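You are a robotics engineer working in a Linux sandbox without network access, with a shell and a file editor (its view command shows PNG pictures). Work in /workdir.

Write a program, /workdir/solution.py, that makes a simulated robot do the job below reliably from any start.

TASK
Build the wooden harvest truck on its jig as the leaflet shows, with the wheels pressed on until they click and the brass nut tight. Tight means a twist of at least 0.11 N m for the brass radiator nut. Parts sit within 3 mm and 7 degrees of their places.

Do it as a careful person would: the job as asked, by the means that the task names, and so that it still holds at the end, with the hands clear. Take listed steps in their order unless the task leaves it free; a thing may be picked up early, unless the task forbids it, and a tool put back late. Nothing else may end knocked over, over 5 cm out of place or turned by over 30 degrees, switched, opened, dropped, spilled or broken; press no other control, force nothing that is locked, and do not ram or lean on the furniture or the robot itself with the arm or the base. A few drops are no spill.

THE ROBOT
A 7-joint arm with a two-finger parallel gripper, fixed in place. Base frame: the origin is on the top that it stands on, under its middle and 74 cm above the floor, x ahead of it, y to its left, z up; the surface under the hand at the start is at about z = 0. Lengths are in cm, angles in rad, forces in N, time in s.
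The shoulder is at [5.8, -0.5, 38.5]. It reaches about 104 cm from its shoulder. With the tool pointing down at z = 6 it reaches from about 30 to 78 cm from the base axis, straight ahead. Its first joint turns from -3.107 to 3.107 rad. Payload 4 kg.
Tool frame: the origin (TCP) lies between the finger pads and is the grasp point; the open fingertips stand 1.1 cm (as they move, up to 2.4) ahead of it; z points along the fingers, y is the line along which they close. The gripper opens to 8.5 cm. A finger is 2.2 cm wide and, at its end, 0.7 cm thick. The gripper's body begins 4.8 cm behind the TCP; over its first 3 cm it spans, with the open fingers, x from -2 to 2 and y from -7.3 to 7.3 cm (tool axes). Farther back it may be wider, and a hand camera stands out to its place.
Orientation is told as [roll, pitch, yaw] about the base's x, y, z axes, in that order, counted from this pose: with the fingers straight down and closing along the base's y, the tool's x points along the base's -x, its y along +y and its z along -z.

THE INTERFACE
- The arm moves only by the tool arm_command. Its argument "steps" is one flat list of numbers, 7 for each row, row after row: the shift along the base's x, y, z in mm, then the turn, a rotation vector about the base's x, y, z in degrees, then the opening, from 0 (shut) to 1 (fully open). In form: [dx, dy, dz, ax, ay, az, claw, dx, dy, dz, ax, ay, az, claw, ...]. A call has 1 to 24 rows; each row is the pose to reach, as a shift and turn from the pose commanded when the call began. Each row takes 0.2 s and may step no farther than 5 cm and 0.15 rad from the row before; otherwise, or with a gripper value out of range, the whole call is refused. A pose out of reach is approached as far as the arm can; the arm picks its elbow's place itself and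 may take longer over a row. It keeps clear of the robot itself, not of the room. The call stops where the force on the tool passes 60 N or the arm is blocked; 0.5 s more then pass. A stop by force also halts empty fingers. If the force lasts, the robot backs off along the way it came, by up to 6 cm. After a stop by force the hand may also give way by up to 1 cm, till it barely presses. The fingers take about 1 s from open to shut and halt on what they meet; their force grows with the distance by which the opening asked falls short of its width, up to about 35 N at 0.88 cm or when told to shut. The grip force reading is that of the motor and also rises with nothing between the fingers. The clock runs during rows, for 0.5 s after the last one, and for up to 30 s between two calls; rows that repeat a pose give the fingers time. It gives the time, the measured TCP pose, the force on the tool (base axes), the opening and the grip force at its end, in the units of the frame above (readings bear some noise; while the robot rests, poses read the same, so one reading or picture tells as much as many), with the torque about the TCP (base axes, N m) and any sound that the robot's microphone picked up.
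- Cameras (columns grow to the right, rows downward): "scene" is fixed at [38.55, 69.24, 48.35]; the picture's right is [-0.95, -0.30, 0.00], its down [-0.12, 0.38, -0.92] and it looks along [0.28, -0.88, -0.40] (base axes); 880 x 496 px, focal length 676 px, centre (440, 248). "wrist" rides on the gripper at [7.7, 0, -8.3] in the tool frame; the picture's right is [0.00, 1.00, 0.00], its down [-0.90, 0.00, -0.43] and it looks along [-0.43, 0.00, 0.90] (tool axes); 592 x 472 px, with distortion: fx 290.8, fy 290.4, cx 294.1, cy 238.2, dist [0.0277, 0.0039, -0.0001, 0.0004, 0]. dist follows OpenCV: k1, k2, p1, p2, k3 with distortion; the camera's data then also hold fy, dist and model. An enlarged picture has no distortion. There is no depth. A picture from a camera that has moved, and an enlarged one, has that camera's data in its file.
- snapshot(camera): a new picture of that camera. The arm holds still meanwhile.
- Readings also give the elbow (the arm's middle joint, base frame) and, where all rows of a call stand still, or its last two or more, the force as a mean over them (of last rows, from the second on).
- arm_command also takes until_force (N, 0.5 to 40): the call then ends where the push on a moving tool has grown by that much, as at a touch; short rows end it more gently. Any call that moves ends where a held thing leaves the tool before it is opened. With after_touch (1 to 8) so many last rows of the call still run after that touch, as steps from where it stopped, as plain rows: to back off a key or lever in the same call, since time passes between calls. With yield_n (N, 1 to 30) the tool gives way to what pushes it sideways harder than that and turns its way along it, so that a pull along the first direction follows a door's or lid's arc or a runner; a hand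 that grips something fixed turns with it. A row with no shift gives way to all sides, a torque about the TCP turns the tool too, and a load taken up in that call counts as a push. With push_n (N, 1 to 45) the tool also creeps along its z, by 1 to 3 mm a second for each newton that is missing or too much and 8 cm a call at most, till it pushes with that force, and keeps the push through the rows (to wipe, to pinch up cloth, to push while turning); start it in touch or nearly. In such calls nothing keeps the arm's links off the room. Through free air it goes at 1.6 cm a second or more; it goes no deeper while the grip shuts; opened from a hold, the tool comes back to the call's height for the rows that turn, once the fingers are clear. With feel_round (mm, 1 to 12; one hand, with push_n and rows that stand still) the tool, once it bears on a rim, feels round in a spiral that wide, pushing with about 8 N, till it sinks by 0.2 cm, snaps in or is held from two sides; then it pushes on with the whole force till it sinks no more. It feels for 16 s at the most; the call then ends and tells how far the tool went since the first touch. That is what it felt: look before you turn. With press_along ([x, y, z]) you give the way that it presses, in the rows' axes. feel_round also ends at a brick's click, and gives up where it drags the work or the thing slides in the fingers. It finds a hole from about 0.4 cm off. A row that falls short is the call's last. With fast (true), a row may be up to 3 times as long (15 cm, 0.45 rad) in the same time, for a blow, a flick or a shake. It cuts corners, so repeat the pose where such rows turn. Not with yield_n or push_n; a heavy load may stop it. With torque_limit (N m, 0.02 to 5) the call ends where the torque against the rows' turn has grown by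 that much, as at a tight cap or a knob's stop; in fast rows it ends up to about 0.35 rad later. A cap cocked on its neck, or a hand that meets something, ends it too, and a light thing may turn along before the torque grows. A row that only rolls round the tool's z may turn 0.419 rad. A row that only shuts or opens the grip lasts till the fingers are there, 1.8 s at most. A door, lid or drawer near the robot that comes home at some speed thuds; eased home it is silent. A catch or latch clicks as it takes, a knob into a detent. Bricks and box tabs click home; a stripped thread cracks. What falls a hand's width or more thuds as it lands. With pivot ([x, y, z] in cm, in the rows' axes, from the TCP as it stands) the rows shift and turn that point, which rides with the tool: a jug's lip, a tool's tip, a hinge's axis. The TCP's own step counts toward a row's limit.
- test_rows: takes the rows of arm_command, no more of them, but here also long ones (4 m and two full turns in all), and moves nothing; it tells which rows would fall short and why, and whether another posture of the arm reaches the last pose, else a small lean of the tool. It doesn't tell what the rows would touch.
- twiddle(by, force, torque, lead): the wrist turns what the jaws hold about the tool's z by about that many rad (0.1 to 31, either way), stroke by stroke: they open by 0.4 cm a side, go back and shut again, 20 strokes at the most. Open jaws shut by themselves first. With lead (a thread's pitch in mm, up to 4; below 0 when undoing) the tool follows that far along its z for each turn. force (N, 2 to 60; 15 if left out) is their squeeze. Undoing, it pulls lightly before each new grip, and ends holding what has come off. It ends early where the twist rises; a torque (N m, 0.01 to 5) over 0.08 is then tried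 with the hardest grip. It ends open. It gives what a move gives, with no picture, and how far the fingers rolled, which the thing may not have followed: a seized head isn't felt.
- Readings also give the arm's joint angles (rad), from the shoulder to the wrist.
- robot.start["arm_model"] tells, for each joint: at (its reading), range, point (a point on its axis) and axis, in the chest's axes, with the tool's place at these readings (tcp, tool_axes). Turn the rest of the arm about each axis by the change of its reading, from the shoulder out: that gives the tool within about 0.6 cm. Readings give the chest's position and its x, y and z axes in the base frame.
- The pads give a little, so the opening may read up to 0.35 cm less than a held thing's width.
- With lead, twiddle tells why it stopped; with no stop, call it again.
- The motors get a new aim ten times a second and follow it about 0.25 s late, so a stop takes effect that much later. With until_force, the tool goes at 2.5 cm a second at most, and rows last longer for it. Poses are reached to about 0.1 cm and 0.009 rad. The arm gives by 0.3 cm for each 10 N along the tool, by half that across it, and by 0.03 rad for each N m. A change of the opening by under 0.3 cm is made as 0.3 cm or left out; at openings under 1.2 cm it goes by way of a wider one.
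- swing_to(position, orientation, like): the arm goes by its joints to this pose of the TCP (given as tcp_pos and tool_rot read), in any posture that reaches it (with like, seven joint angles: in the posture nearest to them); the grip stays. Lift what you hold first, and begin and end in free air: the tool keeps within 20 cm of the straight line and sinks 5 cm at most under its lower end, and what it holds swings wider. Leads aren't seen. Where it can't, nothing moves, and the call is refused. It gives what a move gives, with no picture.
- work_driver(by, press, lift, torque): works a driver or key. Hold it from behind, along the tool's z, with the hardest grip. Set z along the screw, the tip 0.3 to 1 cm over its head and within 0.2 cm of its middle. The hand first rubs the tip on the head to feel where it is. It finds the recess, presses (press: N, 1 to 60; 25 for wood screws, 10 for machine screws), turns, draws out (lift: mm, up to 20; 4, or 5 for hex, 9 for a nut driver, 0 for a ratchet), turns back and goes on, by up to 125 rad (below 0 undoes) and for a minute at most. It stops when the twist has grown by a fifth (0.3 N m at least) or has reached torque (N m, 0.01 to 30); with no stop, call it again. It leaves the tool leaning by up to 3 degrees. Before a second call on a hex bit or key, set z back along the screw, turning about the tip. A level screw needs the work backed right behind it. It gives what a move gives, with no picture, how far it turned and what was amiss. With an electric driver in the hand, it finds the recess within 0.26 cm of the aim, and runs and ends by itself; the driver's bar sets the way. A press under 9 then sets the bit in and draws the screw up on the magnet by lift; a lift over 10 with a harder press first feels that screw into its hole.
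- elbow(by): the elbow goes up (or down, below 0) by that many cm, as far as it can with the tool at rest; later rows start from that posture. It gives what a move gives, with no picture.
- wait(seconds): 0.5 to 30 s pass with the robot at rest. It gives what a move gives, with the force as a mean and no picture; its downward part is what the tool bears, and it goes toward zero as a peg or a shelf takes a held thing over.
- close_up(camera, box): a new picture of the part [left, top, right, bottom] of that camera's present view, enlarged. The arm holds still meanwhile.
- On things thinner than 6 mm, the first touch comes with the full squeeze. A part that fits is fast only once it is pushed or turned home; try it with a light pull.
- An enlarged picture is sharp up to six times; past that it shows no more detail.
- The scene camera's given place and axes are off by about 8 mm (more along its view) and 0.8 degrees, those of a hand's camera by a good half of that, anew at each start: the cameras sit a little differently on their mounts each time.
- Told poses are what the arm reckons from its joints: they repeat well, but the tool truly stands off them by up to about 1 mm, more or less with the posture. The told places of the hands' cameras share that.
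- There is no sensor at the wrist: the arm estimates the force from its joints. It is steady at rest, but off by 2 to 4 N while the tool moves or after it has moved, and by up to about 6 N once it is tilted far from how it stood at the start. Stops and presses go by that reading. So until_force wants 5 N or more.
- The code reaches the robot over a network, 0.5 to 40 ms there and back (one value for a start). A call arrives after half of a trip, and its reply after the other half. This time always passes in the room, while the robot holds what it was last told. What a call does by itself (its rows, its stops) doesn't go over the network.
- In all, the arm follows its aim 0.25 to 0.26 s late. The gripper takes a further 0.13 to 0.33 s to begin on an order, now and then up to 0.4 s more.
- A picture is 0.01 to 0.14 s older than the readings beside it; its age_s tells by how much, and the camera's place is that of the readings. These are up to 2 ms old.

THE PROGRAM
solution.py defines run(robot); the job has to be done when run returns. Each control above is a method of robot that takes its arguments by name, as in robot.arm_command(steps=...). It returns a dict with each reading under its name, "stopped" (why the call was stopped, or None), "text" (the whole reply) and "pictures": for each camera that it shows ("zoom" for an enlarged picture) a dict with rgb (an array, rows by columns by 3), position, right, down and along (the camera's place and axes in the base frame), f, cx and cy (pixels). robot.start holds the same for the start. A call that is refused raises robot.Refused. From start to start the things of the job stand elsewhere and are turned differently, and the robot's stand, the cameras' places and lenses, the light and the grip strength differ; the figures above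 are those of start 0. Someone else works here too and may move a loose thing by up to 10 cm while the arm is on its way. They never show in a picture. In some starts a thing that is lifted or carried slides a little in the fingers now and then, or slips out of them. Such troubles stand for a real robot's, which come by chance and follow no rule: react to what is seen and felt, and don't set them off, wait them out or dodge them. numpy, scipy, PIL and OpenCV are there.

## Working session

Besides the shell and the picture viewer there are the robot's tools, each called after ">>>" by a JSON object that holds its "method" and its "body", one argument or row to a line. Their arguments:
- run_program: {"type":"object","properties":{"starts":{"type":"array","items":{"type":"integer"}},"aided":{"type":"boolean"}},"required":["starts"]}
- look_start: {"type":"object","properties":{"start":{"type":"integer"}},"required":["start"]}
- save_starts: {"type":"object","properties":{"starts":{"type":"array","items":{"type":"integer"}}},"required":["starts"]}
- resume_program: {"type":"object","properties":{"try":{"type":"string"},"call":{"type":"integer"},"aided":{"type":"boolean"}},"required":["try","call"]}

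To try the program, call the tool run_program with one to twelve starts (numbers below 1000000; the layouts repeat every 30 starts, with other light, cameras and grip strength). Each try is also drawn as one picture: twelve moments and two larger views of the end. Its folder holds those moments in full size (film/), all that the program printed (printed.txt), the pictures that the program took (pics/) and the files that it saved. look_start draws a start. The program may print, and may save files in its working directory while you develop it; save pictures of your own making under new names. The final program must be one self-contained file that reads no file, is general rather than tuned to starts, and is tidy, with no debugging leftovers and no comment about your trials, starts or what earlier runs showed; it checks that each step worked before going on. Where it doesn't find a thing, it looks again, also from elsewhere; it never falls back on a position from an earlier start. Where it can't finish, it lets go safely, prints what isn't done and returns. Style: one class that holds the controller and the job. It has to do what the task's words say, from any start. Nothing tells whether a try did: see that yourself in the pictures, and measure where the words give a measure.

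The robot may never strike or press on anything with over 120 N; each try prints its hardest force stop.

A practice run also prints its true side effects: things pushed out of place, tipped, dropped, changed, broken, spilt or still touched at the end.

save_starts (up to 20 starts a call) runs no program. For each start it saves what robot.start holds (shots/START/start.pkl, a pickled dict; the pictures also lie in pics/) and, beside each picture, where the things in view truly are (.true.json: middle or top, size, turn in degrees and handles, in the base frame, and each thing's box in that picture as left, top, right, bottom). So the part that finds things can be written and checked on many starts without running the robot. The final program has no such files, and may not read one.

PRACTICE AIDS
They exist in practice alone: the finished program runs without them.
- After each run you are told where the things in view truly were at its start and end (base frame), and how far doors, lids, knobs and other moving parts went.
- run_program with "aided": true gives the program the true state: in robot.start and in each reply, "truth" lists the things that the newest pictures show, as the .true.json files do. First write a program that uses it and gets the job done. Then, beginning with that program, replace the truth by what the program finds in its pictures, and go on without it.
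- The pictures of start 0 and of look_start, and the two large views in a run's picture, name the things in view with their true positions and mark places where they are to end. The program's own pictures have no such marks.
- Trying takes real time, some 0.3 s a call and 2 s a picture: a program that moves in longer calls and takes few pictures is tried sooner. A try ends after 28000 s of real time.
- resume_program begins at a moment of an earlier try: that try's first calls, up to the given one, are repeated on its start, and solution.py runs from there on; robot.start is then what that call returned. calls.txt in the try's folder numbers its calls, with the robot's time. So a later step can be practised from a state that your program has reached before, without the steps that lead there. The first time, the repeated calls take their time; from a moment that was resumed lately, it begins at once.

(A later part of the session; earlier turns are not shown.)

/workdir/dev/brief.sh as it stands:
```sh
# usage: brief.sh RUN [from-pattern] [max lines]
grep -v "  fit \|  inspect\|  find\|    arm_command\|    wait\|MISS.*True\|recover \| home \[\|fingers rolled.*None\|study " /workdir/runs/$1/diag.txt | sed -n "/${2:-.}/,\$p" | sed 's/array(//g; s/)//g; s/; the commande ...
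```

>>> {"method": "run_program", "body": {
  "starts": [4,12,31,5,2,3,7,8,10,17],
  "aided": true
}}

```text
start 4: the program ran to its end; ended at 1079 s after 528 calls; force stops 0; side effects: none; picture: runs/027_start4/film.png
truly, at the start (base frame, cm): teal truck hood middle [83.0, -26.1, 1.7], turned 11.0 degrees; teal truck cab middle [91.4, -6.2, 3.3], turned 167.0 degrees; slatted truck side middle [31.5, -13.0, 2.7], turned -171.0 degrees; slatted truck side middle [32.1, -16.7, 2.7], turned -171.0 degrees; cream truck tailgate middle [30.9, -9.2, 2.6], turned -81.0 degrees; silver truck grille middle [30.3, -5.5, 2.9], turned -81.0 degrees; little hay bale middle [51.4, -25.3, 0.8], turned -65.0 degrees; orange wooden pumpkin middle [19.8, -11.4, 2.0], turned 46.0 degrees; white wooden pumpkin middle [7.1, -17.5, 2.0], turned -62.0 degrees; wooden truck wheel middle [75.9, 4.3, 3.3], turned -169.0 degrees; wooden truck wheel middle [76.6, 0.4, 3.3], turned -169.0 degrees; wooden truck wheel middle [77.4, -3.6, 3.3], turned -169.0 degrees; wooden truck wheel middle [78.1, -7.5, 3.3], turned -169.0 degrees; brass radiator nut middle [85.1, 3.0, 0.9], turned 146.0 degrees; wooden truck chassis middle [53.1, -12.0, 5.6], turned 180.0 degrees; wheel holder middle [77.1, -1.6, 0.7], turned -169.0 degrees
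truly, at the end (base frame, cm): teal truck hood middle [60.3, -12.0, 5.9], turned -180.0 degrees; teal truck cab middle [54.0, -12.0, 7.5], turned 180.0 degrees; slatted truck side middle [46.8, -9.5, 5.1], turned 0.0 degrees; slatted truck side middle [46.7, -14.4, 5.1], turned 0.0 degrees; cream truck tailgate middle [42.0, -11.9, 5.0], turned 180.0 degrees; silver truck grille middle [64.0, -12.0, 5.3], turned 180.0 degrees; little hay bale middle [46.7, -12.0, 5.0], turned 0.0 degrees; orange wooden pumpkin middle [48.8, -12.0, 7.8], turned -75.0 degrees; white wooden pumpkin middle [44.8, -12.0, 7.8], turned -117.0 degrees; wooden truck wheel middle [46.2, -16.1, 3.5], turned 180.0 degrees; wooden truck wheel middle [60.4, -16.1, 3.5], turned 0.0 degrees; wooden truck wheel middle [60.4, -7.9, 3.5], turned 180.0 degrees; wooden truck wheel middle [46.2, -7.8, 3.5], turned 180.0 degrees; brass radiator nut middle [61.4, -12.0, 8.5], turned 97.0 degrees; wooden truck chassis middle [53.1, -12.0, 5.6], turned 180.0 degrees; rail holder middle [31.2, -11.1, 0.9], turned -171.0 degrees
wheel: the held thing left the tool; the commanded pose is now the measured one
white pumpkin: the truck is not where it was
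white pumpkin: the truck is not where it was
The truck is built.

start 12: the program ran to its end; ended at 1094 s after 528 calls; force stops 0; side effects: none; picture: runs/027_start12/film.png
truly, at the start (base frame, cm): teal truck hood middle [39.7, -6.6, 1.7], turned -51.0 degrees; teal truck cab middle [27.7, -3.8, 3.3], turned 12.0 degrees; slatted truck side middle [72.6, 38.7, 2.7], turned 43.0 degrees; slatted truck side middle [70.0, 41.5, 2.7], turned 43.0 degrees; cream truck tailgate middle [75.2, 35.9, 2.6], turned 133.0 degrees; silver truck grille middle [77.7, 33.1, 2.9], turned 133.0 degrees; little hay bale middle [49.7, 28.5, 0.8], turned -65.0 degrees; orange wooden pumpkin middle [81.7, 53.0, 2.0], turned 121.0 degrees; white wooden pumpkin middle [54.2, 44.6, 2.0], turned -163.0 degrees; wooden truck wheel middle [37.8, 4.0, 3.3], turned 47.0 degrees; wooden truck wheel middle [34.9, 6.7, 3.3], turned 47.0 degrees; wooden truck wheel middle [32.0, 9.5, 3.3], turned 47.0 degrees; wooden truck wheel middle [29.1, 12.2, 3.3], turned 47.0 degrees; brass radiator nut middle [42.0, 23.1, 0.9], turned -145.0 degrees; wooden truck chassis middle [53.0, 20.4, 5.6], turned 45.0 degrees; truck leaflet middle [26.1, 31.4, 13.3], turned 46.0 degrees
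truly, at the end (base frame, cm): teal truck hood middle [47.9, 15.5, 5.9], turned 45.0 degrees; teal truck cab middle [52.3, 19.8, 7.5], turned 44.0 degrees; slatted truck side middle [59.2, 23.2, 5.1], turned 44.0 degrees; slatted truck side middle [55.8, 26.7, 5.1], turned 44.0 degrees; cream truck tailgate middle [60.9, 28.3, 5.0], turned 45.0 degrees; silver truck grille middle [45.1, 13.0, 6.4], turned 44.0 degrees; little hay bale middle [57.5, 25.0, 5.0], turned -135.0 degrees; orange wooden pumpkin middle [56.1, 23.5, 7.8], turned 121.0 degrees; white wooden pumpkin middle [58.9, 26.3, 7.8], turned 94.0 degrees; wooden truck wheel middle [44.8, 18.3, 3.5], turned -135.0 degrees; wooden truck wheel middle [55.0, 28.2, 3.5], turned -135.0 degrees; wooden truck wheel middle [50.6, 12.4, 3.5], turned 45.0 degrees; wooden truck wheel middle [60.8, 22.3, 3.5], turned 45.0 degrees; brass radiator nut middle [47.0, 14.6, 8.5], turned 168.0 degrees; wooden truck chassis middle [52.9, 20.4, 5.6], turned 45.0 degrees; rail holder middle [73.9, 37.3, 0.9], turned 43.0 degrees
The truck is built.

start 31: the program ran to its end; ended at 925 s after 449 calls; force stops 0; side effects: none; picture: runs/027_start31/film.png
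truly, at the start (base frame, cm): teal truck hood middle [76.8, -34.9, 1.7], turned -42.0 degrees; teal truck cab middle [72.8, -23.2, 3.3], turned 113.0 degrees; slatted truck side middle [38.0, 15.8, 2.7], turned 137.0 degrees; slatted truck side middle [35.4, 13.1, 2.7], turned 137.0 degrees; cream truck tailgate middle [40.6, 18.6, 2.6], turned -133.0 degrees; silver truck grille middle [43.2, 21.4, 2.9], turned -133.0 degrees; little hay bale middle [64.6, -0.1, 0.8], turned 24.0 degrees; orange wooden pumpkin middle [33.5, 28.4, 2.0], turned 70.0 degrees; white wooden pumpkin middle [54.2, 9.6, 2.0], turned 127.0 degrees; wooden truck wheel middle [71.7, -9.1, 3.3], turned 141.0 degrees; wooden truck wheel middle [69.2, -12.3, 3.3], turned 141.0 degrees; wooden truck wheel middle [66.7, -15.4, 3.3], turned 141.0 degrees; wooden truck wheel middle [64.2, -18.5, 3.3], turned 141.0 degrees; brass radiator nut middle [45.4, -9.9, 0.9], turned -65.0 degrees; wooden truck chassis middle [50.3, -3.6, 5.6], turned 135.0 degrees; truck leaflet middle [31.8, -29.5, 13.3], turned 126.0 degrees
truly, at the end (base frame, cm): teal truck hood middle [55.3, -8.7, 5.9], turned 134.0 degrees; teal truck cab middle [50.9, -4.2, 7.5], turned 134.0 degrees; slatted truck side middle [44.1, -0.7, 5.1], turned 134.0 degrees; slatted truck side middle [47.5, 2.7, 5.1], turned 134.0 degrees; cream truck tailgate middle [42.5, 4.4, 5.0], turned -46.0 degrees; silver truck grille middle [57.9, -11.4, 5.3], turned 134.0 degrees; little hay bale middle [45.8, 1.0, 5.0], turned -46.0 degrees; orange wooden pumpkin middle [47.2, -0.4, 7.8], turned 142.0 degrees; white wooden pumpkin middle [44.4, 2.5, 7.8], turned -125.0 degrees; wooden truck wheel middle [42.5, -1.5, 3.5], turned 134.0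 degrees; wooden truck wheel middle [48.5, 4.2, 3.5], turned -46.0 degrees; wooden truck wheel middle [52.4, -11.7, 3.5], turned 134.0 degrees; wooden truck wheel middle [58.3, -6.0, 3.5], turned -46.0 degrees; brass radiator nut middle [56.0, -9.6, 8.5], turned -87.0 degrees; wooden truck chassis middle [50.3, -3.6, 5.6], turned 134.0 degrees; rail holder middle [39.3, 17.2, 0.9], turned 137.0 degrees
The truck is built.

start 5: the program ran to its end; ended at 1834 s after 737 calls; force stops 0; side effects: ht wheel on the floor; ht chassis was pushed out of place; picture: runs/027_start5/film.png
truly, at the start (base frame, cm): teal truck hood middle [60.8, -29.2, 1.7], turned -7.0 degrees; teal truck cab middle [74.3, -31.2, 3.3], turned 140.0 degrees; slatted truck side middle [40.9, 10.9, 2.7], turned 142.0 degrees; slatted truck side middle [38.5, 7.9, 2.7], turned 142.0 degrees; cream truck tailgate middle [43.2, 13.9, 2.6], turned -128.0 degrees; silver truck grille middle [45.5, 16.9, 2.9], turned -128.0 degrees; little hay bale middle [58.8, 8.9, 0.8], turned -82.0 degrees; orange wooden pumpkin middle [35.5, -8.7, 2.0], turned 41.0 degrees; white wooden pumpkin middle [32.3, 4.4, 2.0], turned 167.0 degrees; wooden truck wheel middle [83.6, -12.6, 3.3], turned 138.0 degrees; wooden truck wheel middle [80.9, -15.5, 3.3], turned 138.0 degrees; wooden truck wheel middle [78.3, -18.5, 3.3], turned 138.0 degrees; wooden truck wheel middle [75.6, -21.5, 3.3], turned 138.0 degrees; brass radiator nut middle [48.5, -10.9, 0.9], turned 115.0 degrees; truck leaflet middle [34.5, -32.0, 13.3], turned 131.0 degrees; wooden truck chassis middle [57.3, -10.7, 5.6], turned 135.0 degrees
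truly, at the end (base frame, cm): teal truck hood middle [60.8, -29.2, 1.7], turned -7.0 degrees; teal truck cab middle [74.3, -31.2, 3.3], turned 140.0 degrees; slatted truck side middle [46.9, 19.6, 2.7], turned 177.0 degrees; slatted truck side middle [46.7, 15.9, 2.7], turned 178.0 degrees; silver truck grille middle [47.4, 27.2, 2.9], turned -93.0 degrees; little hay bale middle [58.5, 4.0, 0.8], turned 13.0 degrees; orange wooden pumpkin middle [35.5, -8.7, 2.0], turned 41.0 degrees; white wooden pumpkin middle [32.3, 4.4, 2.0], turned 167.0 degrees; wooden truck wheel middle [93.6, 33.9, -73.2], turned -9.0 degrees; wooden truck wheel middle [61.6, -0.4, 4.0], turned -62.0 degrees; wooden truck wheel middle [67.3, 2.1, 0.8], turned -145.0 degrees; brass radiator nut middle [49.0, -23.4, 0.9], turned 176.0 degrees; wheel holder middle [79.7, -17.1, 0.7], turned 138.0 degrees; wooden truck chassis middle [54.5, 4.2, 5.5], turned 118.0 degrees
wheel: the held thing left the tool; the commanded pose is now the measured one
wheel: the truck is not where it was
wheel: the truck is not where it was
wheel: the truck is not where it was
wheel: the truck is not where it was
wheel: the truck is not where it was
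wheel: the truck is not where it was
wheel: the truck is not where it was
wheel: the truck is not where it was
Stopped: the bale was not found. Not fitted: wheel, cab, grille, hood, nut, bale, side, side, tailgate, orange pumpkin, white pumpkin

start 2: the program ran to its end; ended at 1093 s after 518 calls; force stops 0; side effects: none; picture: runs/027_start2/film.png
truly, at the start (base frame, cm): teal truck hood middle [95.1, -18.7, 1.7], turned -28.0 degrees; teal truck cab middle [78.8, -4.6, 3.3], turned 154.0 degrees; slatted truck side middle [24.8, -19.4, 2.7], turned -153.0 degrees; slatted truck side middle [26.5, -22.8, 2.7], turned -153.0 degrees; cream truck tailgate middle [23.1, -16.0, 2.6], turned -63.0 degrees; silver truck grille middle [21.4, -12.6, 2.9], turned -63.0 degrees; little hay bale middle [51.4, -23.7, 0.8], turned -175.0 degrees; orange wooden pumpkin middle [55.6, -1.4, 2.0], turned -61.0 degrees; white wooden pumpkin middle [17.9, -3.2, 2.0], turned 72.0 degrees; wooden truck wheel middle [69.5, -15.6, 3.3], turned -153.0 degrees; wooden truck wheel middle [71.3, -19.2, 3.3], turned -153.0 degrees; wooden truck wheel middle [73.1, -22.7, 3.3], turned -153.0 degrees; wooden truck wheel middle [74.9, -26.3, 3.3], turned -153.0 degrees; brass radiator nut middle [85.4, 3.3, 0.9], turned 47.0 degrees; wooden truck chassis middle [53.1, -12.0, 5.6], turned 180.0 degrees; wheel holder middle [72.3, -20.9, 0.7], turned -153.0 degrees
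truly, at the end (base frame, cm): teal truck hood middle [60.2, -12.1, 5.9], turned 180.0 degrees; teal truck cab middle [54.0, -12.0, 7.5], turned -180.0 degrees; slatted truck side middle [46.7, -9.6, 5.1], turned 0.0 degrees; slatted truck side middle [46.7, -14.5, 5.1], turned 0.0 degrees; cream truck tailgate middle [41.9, -12.0, 5.0], turned -180.0 degrees; silver truck grille middle [64.0, -12.1, 5.3], turned 180.0 degrees; little hay bale middle [46.7, -12.0, 5.0], turned 180.0 degrees; orange wooden pumpkin middle [48.7, -12.0, 7.8], turned 46.0 degrees; white wooden pumpkin middle [44.6, -12.0, 7.8], turned -48.0 degrees; wooden truck wheel middle [60.4, -16.2, 3.5], turned 180.0 degrees; wooden truck wheel middle [46.2, -16.1, 3.5], turned 180.0 degrees; wooden truck wheel middle [60.4, -7.9, 3.5], turned 180.0 degrees; wooden truck wheel middle [46.2, -7.9, 3.5], turned 0.0 degrees; brass radiator nut middle [61.4, -12.1, 8.4], turned 162.0 degrees; wooden truck chassis middle [53.1, -12.0, 5.6], turned 180.0 degrees; rail holder middle [23.9, -17.7, 0.9], turned -154.0 degrees
hood: the hood is not where it was
nut: stopped in row 1: the held thing left the tool; the commanded pose is now the measured one
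The truck is built.

start 3: the program ran to its end; ended at 929 s after 454 calls; force stops 0; side effects: none; picture: runs/027_start3/film.png
truly, at the start (base frame, cm): teal truck hood middle [52.5, 58.8, 1.7], turned 30.0 degrees; teal truck cab middle [74.4, 47.0, 3.3], turned -123.0 degrees; slatted truck side middle [36.8, 4.1, 2.7], turned -107.0 degrees; slatted truck side middle [40.4, 3.0, 2.7], turned -107.0 degrees; cream truck tailgate middle [33.2, 5.2, 2.6], turned -17.0 degrees; silver truck grille middle [29.5, 6.3, 2.9], turned -17.0 degrees; little hay bale middle [38.6, 34.7, 0.8], turned 142.0 degrees; orange wooden pumpkin middle [22.4, 22.5, 2.0], turned 75.0 degrees; white wooden pumpkin middle [18.0, -2.5, 2.0], turned -5.0 degrees; wooden truck wheel middle [52.0, 45.4, 3.3], turned -108.0 degrees; wooden truck wheel middle [55.8, 44.2, 3.3], turned -108.0 degrees; wooden truck wheel middle [59.6, 43.0, 3.3], turned -108.0 degrees; wooden truck wheel middle [63.5, 41.8, 3.3], turned -108.0 degrees; brass radiator nut middle [31.2, 26.2, 0.9], turned 113.0 degrees; wooden truck chassis middle [46.0, 29.1, 5.6], turned -135.0 degrees; rail holder middle [35.0, 4.7, 0.9], turned -107.0 degrees
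truly, at the end (base frame, cm): teal truck hood middle [51.0, 34.2, 5.9], turned -133.0 degrees; teal truck cab middle [46.6, 29.7, 7.5], turned -134.0 degrees; slatted truck side middle [39.8, 26.2, 5.1], turned 46.0 degrees; slatted truck side middle [43.4, 22.8, 5.1], turned 46.0 degrees; cream truck tailgate middle [38.2, 21.1, 5.0], turned 46.0 degrees; silver truck grille middle [53.6, 36.9, 5.3], turned -135.0 degrees; little hay bale middle [41.5, 24.5, 5.0], turned -134.0 degrees; orange wooden pumpkin middle [43.0, 25.9, 7.8], turned -107.0 degrees; white wooden pumpkin middle [40.2, 23.0, 7.8], turned 12.0 degrees; wooden truck wheel middle [48.2, 37.2, 3.5], turned 46.0 degrees; wooden truck wheel middle [44.2, 21.2, 3.5], turned -134.0 degrees; wooden truck wheel middle [54.1, 31.4, 3.5], turned -134.0 degrees; wooden truck wheel middle [38.3, 27.0, 3.5], turned -134.0 degrees; brass radiator nut middle [51.8, 35.0, 8.5], turned -41.0 degrees; wooden truck chassis middle [46.0, 29.1, 5.6], turned -134.0 degrees; rail holder middle [35.0, 4.7, 0.9], turned -107.0 degrees
wheel: the truck is not where it was
hood: the hood is not where it was
The truck is built.

start 7: the program ran to its end; ended at 827 s after 416 calls; force stops 0; side effects: none; picture: runs/027_start7/film.png
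truly, at the start (base frame, cm): teal truck hood middle [42.5, 34.6, 1.7], turned -121.0 degrees; teal truck cab middle [35.6, 21.1, 3.3], turned 123.0 degrees; slatted truck side middle [35.2, 77.4, 2.7], turned 94.0 degrees; slatted truck side middle [31.4, 77.1, 2.7], turned 94.0 degrees; cream truck tailgate middle [39.0, 77.7, 2.6], turned -176.0 degrees; silver truck grille middle [42.8, 77.9, 2.9], turned -176.0 degrees; little hay bale middle [46.1, 65.4, 0.8], turned -179.0 degrees; orange wooden pumpkin middle [49.8, 59.0, 2.0], turned 17.0 degrees; white wooden pumpkin middle [23.6, 58.6, 2.0], turned 27.0 degrees; wooden truck wheel middle [34.3, 31.8, 3.3], turned 82.0 degrees; wooden truck wheel middle [30.3, 32.3, 3.3], turned 82.0 degrees; wooden truck wheel middle [26.3, 32.9, 3.3], turned 82.0 degrees; wooden truck wheel middle [22.4, 33.4, 3.3], turned 82.0 degrees; brass radiator nut middle [42.1, 10.4, 0.9], turned -173.0 degrees; wooden truck chassis middle [33.0, 51.9, 5.6], turned 90.0 degrees; wheel holder middle [28.3, 32.5, 0.7], turned 82.0 degrees
truly, at the end (base frame, cm): teal truck hood middle [33.0, 44.8, 5.9], turned 90.0 degrees; teal truck cab middle [33.0, 51.0, 7.5], turned 90.0 degrees; slatted truck side middle [35.5, 58.4, 5.1], turned 90.0 degrees; slatted truck side middle [30.5, 58.3, 5.1], turned 91.0 degrees; cream truck tailgate middle [33.0, 63.1, 5.0], turned 90.0 degrees; silver truck grille middle [33.0, 41.0, 5.3], turned 90.0 degrees; little hay bale middle [32.9, 58.3, 5.0], turned -90.0 degrees; orange wooden pumpkin middle [33.0, 56.3, 7.8], turned -87.0 degrees; white wooden pumpkin middle [33.0, 60.3, 7.8], turned -94.0 degrees; wooden truck wheel middle [28.9, 44.6, 3.5], turned -90.0 degrees; wooden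 truck wheel middle [28.8, 58.8, 3.5], turned -90.0 degrees; wooden truck wheel middle [37.1, 44.6, 3.5], turned 90.0 degrees; wooden truck wheel middle [37.1, 58.8, 3.5], turned 90.0 degrees; brass radiator nut middle [33.0, 43.6, 8.4], turned -121.0 degrees; wooden truck chassis middle [33.0, 51.9, 5.6], turned 90.0 degrees; rail holder middle [37.1, 77.5, 0.9], turned 94.0 degrees
The truck is built.

start 8: the program ran to its end; ended at 1137 s after 524 calls; force stops 0; side effects: none; picture: runs/027_start8/film.png
truly, at the start (base frame, cm): teal truck hood middle [48.8, 29.5, 1.7], turned -124.0 degrees; teal truck cab middle [35.8, 14.7, 3.3], turned 78.0 degrees; slatted truck side middle [40.5, 74.4, 2.7], turned 123.0 degrees; slatted truck side middle [37.3, 72.3, 2.7], turned 123.0 degrees; cream truck tailgate middle [43.7, 76.4, 2.6], turned -147.0 degrees; silver truck grille middle [46.9, 78.5, 2.9], turned -147.0 degrees; little hay bale middle [43.3, 57.1, 0.8], turned 76.0 degrees; orange wooden pumpkin middle [24.9, 42.7, 2.0], turned 35.0 degrees; white wooden pumpkin middle [20.9, 59.2, 2.0], turned -73.0 degrees; wooden truck wheel middle [39.7, 34.8, 3.3], turned 117.0 degrees; wooden truck wheel middle [36.2, 33.0, 3.3], turned 117.0 degrees; wooden truck wheel middle [32.6, 31.2, 3.3], turned 117.0 degrees; wooden truck wheel middle [29.1, 29.3, 3.3], turned 117.0 degrees; brass radiator nut middle [19.1, 53.1, 0.9], turned 13.0 degrees; truck leaflet middle [3.1, 64.1, 13.3], turned 81.0 degrees; wooden truck chassis middle [33.0, 51.9, 5.6], turned 90.0 degrees
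truly, at the end (base frame, cm): teal truck hood middle [32.9, 44.8, 5.9], turned 89.0 degrees; teal truck cab middle [33.0, 51.0, 7.5], turned 89.0 degrees; slatted truck side middle [35.6, 58.2, 5.1], turned 89.0 degrees; slatted truck side middle [30.7, 58.3, 5.1], turned 88.0 degrees; cream truck tailgate middle [33.2, 63.0, 5.0], turned -91.0 degrees; silver truck grille middle [32.8, 41.0, 5.3], turned 89.0 degrees; little hay bale middle [33.1, 58.3, 5.0], turned -91.0 degrees; orange wooden pumpkin middle [33.1, 56.3, 7.8], turned -153.0 degrees; white wooden pumpkin middle [33.2, 60.3, 7.8], turned -122.0 degrees; wooden truck wheel middle [28.8, 44.6, 3.5], turned 89.0 degrees; wooden truck wheel middle [29.0, 58.8, 3.5], turned 89.0 degrees; wooden truck wheel middle [37.0, 44.5, 3.5], turned 89.0 degrees; wooden truck wheel middle [37.3, 58.7, 3.5], turned 89.0 degrees; brass radiator nut middle [32.9, 43.6, 8.5], turned -171.0 degrees; wooden truck chassis middle [33.0, 51.9, 5.6], turned 89.0 degrees; rail holder middle [42.1, 75.4, 0.9], turned 123.0 degrees
bale: the held thing left the tool; the commanded pose is now the measured one
The truck is built.

start 10: the program ran to its end; ended at 1129 s after 567 calls; force stops 0; side effects: none; picture: runs/027_start10/film.png
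truly, at the start (base frame, cm): teal truck hood middle [79.9, 13.2, 1.7], turned 85.0 degrees; teal truck cab middle [82.3, 45.6, 3.3], turned 165.0 degrees; slatted truck side middle [19.7, 39.5, 2.7], turned 171.0 degrees; slatted truck side middle [19.1, 35.8, 2.7], turned 171.0 degrees; cream truck tailgate middle [20.3, 43.3, 2.6], turned -99.0 degrees; silver truck grille middle [20.9, 47.0, 2.9], turned -99.0 degrees; little hay bale middle [54.8, 23.6, 0.8], turned 125.0 degrees; orange wooden pumpkin middle [47.9, 46.1, 2.0], turned 78.0 degrees; white wooden pumpkin middle [0.8, 30.6, 2.0], turned -23.0 degrees; wooden truck wheel middle [69.8, 42.2, 3.3], turned 167.0 degrees; wooden truck wheel middle [68.9, 38.3, 3.3], turned 167.0 degrees; wooden truck wheel middle [68.0, 34.4, 3.3], turned 167.0 degrees; wooden truck wheel middle [67.1, 30.5, 3.3], turned 167.0 degrees; brass radiator nut middle [44.8, 21.7, 0.9], turned -162.0 degrees; rail holder middle [20.0, 41.4, 0.9], turned 171.0 degrees; wooden truck chassis middle [48.1, 33.0, 5.6], turned 180.0 degrees
truly, at the end (base frame, cm): teal truck hood middle [55.3, 32.9, 5.9], turned 180.0 degrees; teal truck cab middle [49.1, 33.0, 7.5], turned 180.0 degrees; slatted truck side middle [41.7, 30.6, 5.1], turned 0.0 degrees; slatted truck side middle [41.7, 35.5, 5.1], turned 179.0 degrees; cream truck tailgate middle [36.9, 33.1, 5.0], turned -1.0 degrees; silver truck grille middle [59.1, 32.9, 5.3], turned 179.0 degrees; little hay bale middle [41.7, 33.1, 5.0], turned 0.0 degrees; orange wooden pumpkin middle [43.7, 33.0, 7.8], turned -162.0 degrees; white wooden pumpkin middle [39.7, 33.1, 7.8], turned -84.0 degrees; wooden truck wheel middle [41.3, 37.2, 3.5], turned -1.0 degrees; wooden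 truck wheel middle [55.5, 37.0, 3.5], turned 179.0 degrees; wooden truck wheel middle [41.2, 29.0, 3.5], turned 179.0 degrees; wooden truck wheel middle [55.4, 28.8, 3.5], turned -1.0 degrees; brass radiator nut middle [56.4, 32.9, 8.5], turned 145.0 degrees; wooden truck chassis middle [48.1, 33.0, 5.6], turned 179.0 degrees; rail holder middle [20.0, 41.4, 0.9], turned 171.0 degrees
wheel: the truck is not where it was
wheel: the truck is not where it was
wheel: there is no clear way
bale: the held thing left the tool; the commanded pose is now the measured one
The truck is built.

start 17: the program ran to its end; ended at 902 s after 457 calls; force stops 0; side effects: none; picture: runs/027_start17/film.png
truly, at the start (base frame, cm): teal truck hood middle [57.4, 68.8, 1.7], turned 29.0 degrees; teal truck cab middle [43.5, 77.3, 3.3], turned -135.0 degrees; slatted truck side middle [2.5, 34.6, 2.7], turned -161.0 degrees; slatted truck side middle [3.7, 31.0, 2.7], turned -161.0 degrees; cream truck tailgate middle [1.2, 38.2, 2.6], turned -71.0 degrees; silver truck grille middle [0.0, 41.8, 2.9], turned -71.0 degrees; little hay bale middle [15.0, 57.3, 0.8], turned -117.0 degrees; orange wooden pumpkin middle [-12.1, 30.1, 2.0], turned -147.0 degrees; white wooden pumpkin middle [12.1, 25.6, 2.0], turned 103.0 degrees; wooden truck wheel middle [40.2, 57.9, 3.3], turned -107.0 degrees; wooden truck wheel middle [44.0, 56.7, 3.3], turned -107.0 degrees; wooden truck wheel middle [47.8, 55.5, 3.3], turned -107.0 degrees; wooden truck wheel middle [51.7, 54.4, 3.3], turned -107.0 degrees; brass radiator nut middle [36.8, 67.6, 0.9], turned 117.0 degrees; wooden truck chassis middle [24.8, 50.3, 5.6], turned -135.0 degrees; truck leaflet middle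 [44.7, 23.2, 13.3], turned -135.0 degrees
truly, at the end (base frame, cm): teal truck hood middle [29.8, 55.3, 5.9], turned -135.0 degrees; teal truck cab middle [25.5, 50.9, 7.5], turned -135.0 degrees; slatted truck side middle [22.0, 44.1, 5.1], turned -136.0 degrees; slatted truck side middle [18.5, 47.5, 5.1], turned -136.0 degrees; cream truck tailgate middle [16.9, 42.5, 5.0], turned 45.0 degrees; silver truck grille middle [32.5, 58.0, 5.3], turned -136.0 degrees; little hay bale middle [20.3, 45.8, 5.0], turned 45.0 degrees; orange wooden pumpkin middle [21.7, 47.2, 7.8], turned -157.0 degrees; white wooden pumpkin middle [18.9, 44.4, 7.8], turned 85.0 degrees; wooden truck wheel middle [32.9, 52.5, 3.5], turned 45.0 degrees; wooden truck wheel middle [27.1, 58.4, 3.5], turned -135.0 degrees; wooden truck wheel middle [22.8, 42.5, 3.5], turned 45.0 degrees; wooden truck wheel middle [17.0, 48.4, 3.5], turned -135.0 degrees; brass radiator nut middle [30.7, 56.2, 8.5], turned -143.0 degrees; wooden truck chassis middle [24.8, 50.3, 5.6], turned -135.0 degrees; rail holder middle [1.9, 36.4, 0.9], turned -161.0 degrees
The truck is built.
```

```bash
cd /workdir; sed -n '/===== grille/,/===== hood/p' runs/027_start12/diag.txt | cut -c1-190; echo; bash dev/brief.sh 027_start5 "=====" 45
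```

```text
[209 346] ===== grille
[209 346] grasp grille cost 1.2 w 0.8 tilt 16 from +z0 to FIT
[213 351]   fit 65 grille [0.46 0.04 0.15] [0.  0.  0.1] q 0.94
[215 354]   fit 66 grille [-0.01 -0.   -0.01] [ 0.   0.  -0.1] q 0.97
[220 360]   inspect 67 grille [-0.02  0.   -0.04] [-0.1 -0.   0.2] 
[220 360] insert grille up +z0 tilt 16
[224 369]   inspect 68 grille [-0.08  0.01  0.36] [ 0.1  0.3 -0.1] 
[225 369]   fit 69 chassis [-0.08  0.02  0.08] [-0.  -0.2  0. ] q 0.84
[227 372]   inspect 70 grille [-0.01  0.    0.  ] [-0.   0.1 -0.2] 
[228 372]   fit 71 chassis [ 0.02  0.02 -0.09] [-0.1 -0.2 -0. ] q 0.88
[229 373] set_on_pins  home [45.19 12.81  4.07]
[230 377]     arm_command [44.89 13.11  8.07] F [0.7 0.4 0.5] op 0.8 stopped in row 16: the force on the tool changed by as much as was ask | 
[231 377]   inspect 72 grille [-0.   -0.01  0.  ] [0.1 0.1 0.2] 
[234 381]   fit 73 chassis [-0.07 -0.    0.11] [-0.2 -0.1  0. ] q 0.76
[234 381]   fit 73 grille [-0.18 -0.09  0.53] [ 0.5 -0.1  0.5] q 0.91
[234 381]   MISS grille [0.04 0.14 0.27] False
[238 386] study grille
[250 417]   posed 78 4 views grille spot [43.33 10.93  2.5 ] ('at', array([45.19, 12.82,  5.82]), 'on truck', array([-10.84,   0.03,   1.62]), '-z0') q 0.60 37s
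[250 417]   TRUTH silver truck grille [45.2, 12.8, 5.3] yaw 45.0 tilt 0 [3.1, 7.4]
[250 417]   planned grille True 32s
[250 417] grasp grille cost 7.2 w 0.8 tilt 45 from -z0 to +x0
[255 454]   fit 79 grille [-0.11 -0.52  0.09] [-0.4 -0.  -0.4] q 0.63
[257 456]   fit 80 grille [-0.    0.01 -0.02] [-0.4  0.  -0.3] q 0.62
[262 462]   inspect 81 grille [ 0.06 -0.02 -0.02] [-0.2 -1.   0.5] 
[262 462]   planned grille True 13s
[262 462] put_down grille up +x0 tilt 46
[266 481]   inspect 82 grille [0.   0.05 0.  ] [ 0.4 -0.1 -1.4] 
[270 492] grasp grille cost 3.2 w 0.8 tilt 50 from +x0 to FIT
[275 511]   fit 83 grille [0.19 0.45 0.22] [-0.7  0.   0.5] q 0.63
[277 514]   fit 84 grille [0.01 0.01 0.  ] [0. 0. 0.] q 0.55
[282 519]   inspect 85 grille [-0.01  0.01 -0.03] [-0.1 -0.1  0.1] 
[282 519] insert grille up +z0 tilt 40
[286 529]   inspect 86 grille [-0.   -0.01 -0.01] [ 0.2 -0.1  0.2] 
[287 529]   fit 87 chassis [0.01 0.02 0.05] [-0.  -0.  -0.2] q 0.87
[289 535]   inspect 88 grille [ 0.01 -0.01  0.01] [0.2 0.6 0.1] 
[290 535]   fit 89 chassis [0.03 0.   0.  ] [ 0.   0.1 -0.1] q 0.94
[291 536] set_on_pins  home [45.16 12.82  4.22]
[292 540]     arm_command [44.5  13.49  7.59] F [ 2.2 -0.8 -0.1] op 0.8  | 
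[293 540]   inspect 90 grille [0.63 0.03 0.75] [-0.4 -0.5 -0.6] 
[294 557]     arm_command [44.45 13.42  7.54] F [ 2.5 -2.2  5.4] op 0.8  | 
[295 557]   inspect 91 grille [-0.01 -0.   -0.03] [-0.  0.  0.] 
[297 560]   inspect 92 grille [ 0.01 -0.03 -0.  ] [ 0.3 -0.2  0.4] 
[298 560]   fit 93 chassis [-0.02 -0.02  0.02] [ 0.   0.  -0.3] q 0.85
[299 561] set_on_pins  home [45.12 12.81  4.22]
[300 565]     arm_command [44.33 13.61  8.16] F [ 2.5 -0.4 -3.1] op 0.8  | 
[301 565]   inspect 94 grille [-0.    0.02  0.01] [-0.2  0.1 -0.4] 
[304 569]   fit 95 chassis [0.01 0.02 0.04] [ 0.  -0.  -0.1] q 0.83
[304 569]   fit 95 grille [0.28 0.04 0.34] [-0.4  0.4 -1.5] q 0.61
[304 569]   MISS grille [0.03 0.13 0.16] True
[304 569] ===== hood

[44 92] ===== wheel
[44 92] grasp wheel cost 1.6 w 5.0 tilt 8 from +z0 to FIT
[56 123] insert wheel up +z0 tilt 8
[74 150] ===== wheel
[74 150] grasp nut cost 0.2 w 2.1 tilt 0 from +z0 to +z0
[85 164] put_down nut up +z0 tilt 0
[92 177] grasp wheel cost 2.2 w 5.0 tilt 16 from +z0 to FIT
[104 198] insert wheel up +z0 tilt 16
[122 227] ===== wheel
[122 227] grasp wheel cost 2.9 w 5.0 tilt 10 from +z0 to FIT
[134 244] insert wheel up +z0 tilt 0
[153 271] ===== wheel
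[153 271] grasp wheel cost 3.3 w 5.0 tilt 13 from +z0 to FIT
[164 285] insert wheel up +z0 tilt 8
[165 294] swing_to [62.87 -2.51 9.35] F [-0.3 -0.1 -0.3] op 2.6 stopped: the held thing left the tool| 
[165 294] SETBACK in insert the held thing left the tool[62.87, -2.51, 9.35] op 2.6
[183 333] posed 55 4 views wheel spot [75.1 -9.28 5.5 ] ('at', [ 64.55, -13.52, 2.37], 'on truck', [-7.04, -3.04, -1.83], '+y21' q 0.34 17s
[195 374] posed 59 4 views wheel spot [ 71.57 -14.23 2.5 ] ('at', [ 65.43, -12.99, 3.52], 'on truck', [-7.29, -4.04, -0.68], '+z9' q 0.98 19s
[195 374] TRUTH wooden truck wheel [93.6, 33.9, -73.2] yaw -9.0 tilt 0 [-74.0, -72.4]
[195 374] TRUTH wooden truck wheel [65.4, -13.0, 3.5] yaw -45.0 tilt 90 [0.6, 6.4]
[195 374] TRUTH wooden truck wheel [49.6, -8.7, 3.5] yaw -45.0 tilt 90 [0.9, 6.1]
[195 374] TRUTH wooden truck wheel [59.6, -18.8, 3.5] yaw -45.0 tilt 90 [0.9, 6.1]
[195 374] planned wheel True 49s
[195 374] drag wheel
[197 411] swing_to [ 65.46 -13.45 13.54] F [ 1. -1.5 -0.3] op 0.0 | 
[218 469] posed 64 4 views wheel spot [ 82.17 -23.42 5.5 ] ('at', [ 76.18, -29.56, 1.54], 'on truck', [-26.6 , 0.07, -2.66], '-z25' q 0.47 13s
[230 506] posed 68 4 views wheel spot [ 50.35 -33.32 5.5 ] ('at', [ 59.09, -29. , 1. ], 'on truck', [-14.13, 11.77, -3.2 ], '-y36' q 0.41 12s
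[245 548] posed 73 4 views wheel spot [ 68.38 -22.36 2.5 ] ('at', [ 61.77, -29.31, 1.99], 'on truck', [-16.24, 10.09, -2.21], '-y10' q 0.45 13s
[257 586] posed 77 4 views wheel spot [ 70.86 -15.64 1. ] ('at', [ 65.44, -12.65, 3.35], 'on truck', [-7.05, -4.29, -0.85], '+x17' q 1.00 12s
[257 586] planned wheel True 16s
[257 586] drag wheel
[259 620] swing_to [ 63.87 -12.77 12.99] F [ 0.3 -1. -1.2] op 0.0 | 
[280 665] posed 82 4 views wheel spot [ 64.49 -15.64 5.5 ] ('at', [ 59.16, -19.05, 4.52], 'on truck', [-7.14, 4.68, 0.32], '-z13' q 1.00 12s
[280 665] grasp wheel cost 5.2 w 5.0 tilt 18 from -z8 to FIT
[291 697] insert wheel up +z0 tilt 30
[296 713] SETBACK in insert the truck is not where it was at [57.6, -0.86, 10.23] op 4.91
[298 716] insert wheel up +z0 tilt 36
[302 719] SETBACK in insert the truck is not where it was at [57.88, -1.2, 10.09] op 4.91
[304 722] insert wheel up +z0 tilt 36
[309 726] SETBACK in insert the truck is not where it was at [57.21, -0.45, 10.13] op 4.91
[341 812] swing_to [55.08 -2.08 12.16] F [ 1.1 -0.9 -1.7] op 4.97 heard: pop | 
[348 826] put_down wheel up +z20 tilt 29
[356 844] review 
[406 917] posed 118 4 views wheel spot [67.32 2.03 1. ] ('at', [67.28, 2.09, 0.82], 'on truck', [ 2.07, -16.01, -3.38], '+y0' q 1.00 13s
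[406 917] posed 118 4 views bale spot [67.32 2.03 1. ] ('at', [59.83, 6.09, -0.3 ], 'on truck', [ 10.17, -13.56, -4.5 ], '-z46' q 0.35 10s
```

View /workdir/runs/027_start5/film.png

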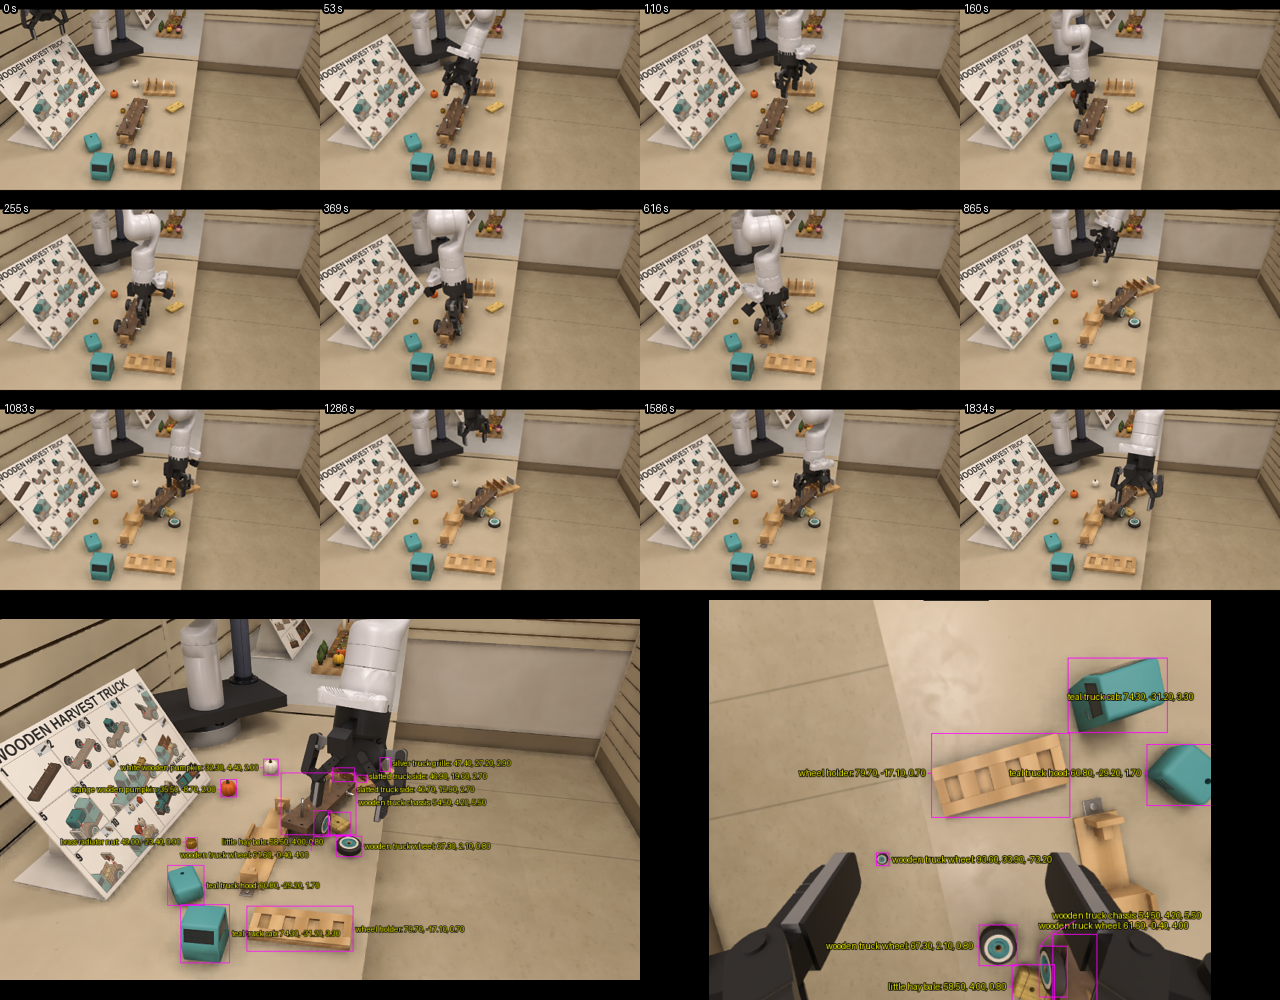

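```bash
cd /workdir; for r in 027_start4 027_start5 027_start2 027_start8 027_start10; do echo "== $r"; grep -n -B9 -A3 "left the tool" runs/$r/diag.txt | grep -v "  fit\|wait" | head -9 | cut -c1-150;  n=$(grep -n "left the tool" runs/$r/diag.txt | head -1 | cut -d: -f1); tail -n +$n runs/$r/diag.txt | grep -m3 "posed\|TRUTH" | sed 's/array(//g' | cut -c1-170; c=$(grep "left the tool" runs/$r/diag.txt | head -1 | sed 's/\[\([0-9]*\) .*/\1/'); sed -n "$((c-6)),$((c))p" runs/$r/calls.txt | tr '\n' ';'; echo; done
```

```text
== 027_start4
89-[134 219]   MISS wheel [0.01 0.08 0.07] True
90-[134 219] ===== wheel
91-[134 219] grasp wheel cost 1.6 w 5.0 tilt 8 from +z0 to FIT
94-[146 242]   inspect 47 wheel [ 0.02 -0.06  0.01] [0. 0. 0.] 
95-[146 242] insert wheel up +z0 tilt 8
96:[148 252]     swing_to [48.77 -5.64 10.5 ] F [-2.4  1.8 -0.1] op 3.15 stopped: the held thing left the tool; the commanded pose is now the measured
97:[148 252] SETBACK in insert the held thing left the tool; the commanded pose is now the measured one at [48.77, -5.64, 10.5] op 3.15
98-[148 252] recover wheel
99-[154 261] study wheel
[166 290]   posed 52 4 views wheel spot [45.83  3.95  1.  ] ('at', [46.02,  4.03,  0.76]), 'on truck', [  7.31, -16.09,  -3.44]), '-y1') q 0.74 13s
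[166 290]   TRUTH wooden truck wheel [46.1, -16.1, 3.5] yaw 179.0 tilt 90 [0.9, 6.1]
[166 290]   TRUTH wooden truck wheel [60.3, -16.2, 3.5] yaw -1.0 tilt 90 [0.9, 6.1]
142 237.6 s arm_command;143 239.4 s arm_command;144 241.1 s arm_command;145 242.0 s arm_command;146 242.0 s close_up;147 249.5 s swing_to;148 251.7 s swing_to;
== 027_start5
93-[153 271]   MISS wheel [0.01 0.02 0.06] True
94-[153 271] ===== wheel
95-[153 271] grasp wheel cost 3.3 w 5.0 tilt 13 from +z0 to FIT
98-[164 285]   inspect 50 wheel [-0.    0.02 -0.01] [-0.  -0.1  0.2] 
99-[164 285] insert wheel up +z0 tilt 8
100:[165 294]     swing_to [62.87 -2.51  9.35] F [-0.3 -0.1 -0.3] op 2.6 stopped: the held thing left the tool; the commanded pose is now the measured
101:[165 294] SETBACK in insert the held thing left the tool; the commanded pose is now the measured one at [62.87, -2.51, 9.35] op 2.6
102-[165 294] recover wheel
104-[171 301] study wheel
[183 333]   posed 55 4 views wheel spot [75.1  -9.28  5.5 ] ('at', [ 64.55, -13.52,   2.37]), 'on truck', [-7.04, -3.04, -1.83]), '+y21') q 0.34 17s
[195 374]   posed 59 4 views wheel spot [ 71.57 -14.23   2.5 ] ('at', [ 65.43, -12.99,   3.52]), 'on truck', [-7.29, -4.04, -0.68]), '+z9') q 0.98 19s
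[195 374]   TRUTH wooden truck wheel [93.6, 33.9, -73.2] yaw -9.0 tilt 0 [-74.0, -72.4]
159 278.9 s close_up;160 280.9 s arm_command;161 282.6 s arm_command;162 284.1 s arm_command;163 284.9 s arm_command;164 284.9 s close_up;165 293.6 s swing_to;
== 027_start2
167-[287 540]     arm_command [ 60.22 -12.07  10.79] F [0.1 0.5 1.4] op 4.8 stopped in row 18: the force on the tool changed by as much as was ask | 
168-[288 540]   inspect 91 hood [ 0.01 -0.   -0.01] [0. 0. 0.] 
171-[291 544]   MISS hood [0.04 0.06 0.07] True
172-[291 544] ===== nut
173-[291 544] grasp nut cost 1.3 w 2.1 tilt 16 from +z0 to +z0
176:[301 558]     arm_command [84.8   3.29  4.62] F [ 0.7 -0.5  0. ] op 0.0 stopped in row 1: the held thing left the tool; the commanded pose is  | 
177-[301 558] recover nut
178-[307 566] study nut
179-[319 596]   posed 99 4 views nut spot [84.75  3.76  1.  ] ('at', array([85.3 ,  3.61,  0.83]), 'on truck', array([-32.06, -15.85,  -3.37]), '+z1')
[319 596]   posed 99 4 views nut spot [84.75  3.76  1.  ] ('at', [85.3 ,  3.61,  0.83]), 'on truck', [-32.06, -15.85,  -3.37]), '+z1') q 0.98 12s
[319 596]   TRUTH brass radiator nut [85.3, 3.6, 0.9] yaw 49.0 tilt 0 [0.0, 1.7]
295 549.7 s close_up;296 552.5 s arm_command;297 552.5 s close_up;298 554.5 s arm_command;299 555.8 s arm_command;300 557.4 s arm_command;301 557.9 s arm_command;
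== 027_start8
197-[320 753]   MISS nut [0.01 0.03 0.08] True
198-[320 753] ===== bale
199-[320 753] grasp bale cost 1.5 w 3.8 tilt 0 from +z0 to FIT
202-[332 771]   inspect 99 bale [0. 0. 0.] [0. 0. 0.] UNSEEN
203-[332 771] insert bale up +z0 tilt 0
204:[333 772]     swing_to [43.85 59.42  6.22] F [-1.  -0.4 -0.5] op 0.0 stopped: the held thing left the tool; the commanded pose is now the measured
205:[333 772] SETBACK in insert the held thing left the tool; the commanded pose is now the measured one at [43.85, 59.42, 6.22] op 0.0
206-[333 772] recover bale
207-[339 783] study bale
[353 816]   posed 104 4 views bale spot [42.98 56.39  1.  ] ('at', [43.21, 56.79,  0.87]), 'on truck', [  4.9 , -10.23,  -3.33]), '+z1') q 0.98 14s
[353 816]   TRUTH little hay bale [43.2, 56.7, 0.8] yaw 76.0 tilt 0 [0.0, 1.6]
327 765.5 s close_up;328 767.5 s arm_command;329 768.8 s arm_command;330 770.3 s arm_command;331 771.2 s arm_command;332 771.2 s close_up;333 772.5 s swing_to;
== 027_start10
228-[387 837]   MISS nut [0.05 0.02 0.07] True
229-[387 837] ===== bale
230-[387 837] grasp bale cost 1.3 w 3.8 tilt 0 from +z0 to FIT
233-[399 853]   inspect 125 bale [-0.   -0.01  0.03] [-0.1  0.3 -0.1] 
234-[399 853] insert bale up +z0 tilt 0
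235:[400 856]     swing_to [35.33 46.72  7.45] F [ 1.5  2.3 -1.9] op 0.79 stopped: the held thing left the tool; the commanded pose is now the measure
236:[400 856] SETBACK in insert the held thing left the tool; the commanded pose is now the measured one at [35.33, 46.72, 7.45] op 0.79
237-[400 856] recover bale
238-[406 864] study bale
[418 893]   posed 130 4 views bale spot [37.12 47.58  1.  ] ('at', [37.63, 47.78,  0.82]), 'on truck', [ 10.5 , -14.7 ,  -3.38]), '+z1') q 0.99 11s
[418 893]   TRUTH little hay bale [37.7, 47.7, 0.8] yaw 17.0 tilt 0 [0.0, 1.6]
394 847.0 s close_up;395 848.9 s arm_command;396 850.7 s arm_command;397 852.2 s arm_command;398 853.1 s arm_command;399 853.1 s close_up;400 856.2 s swing_to;
```

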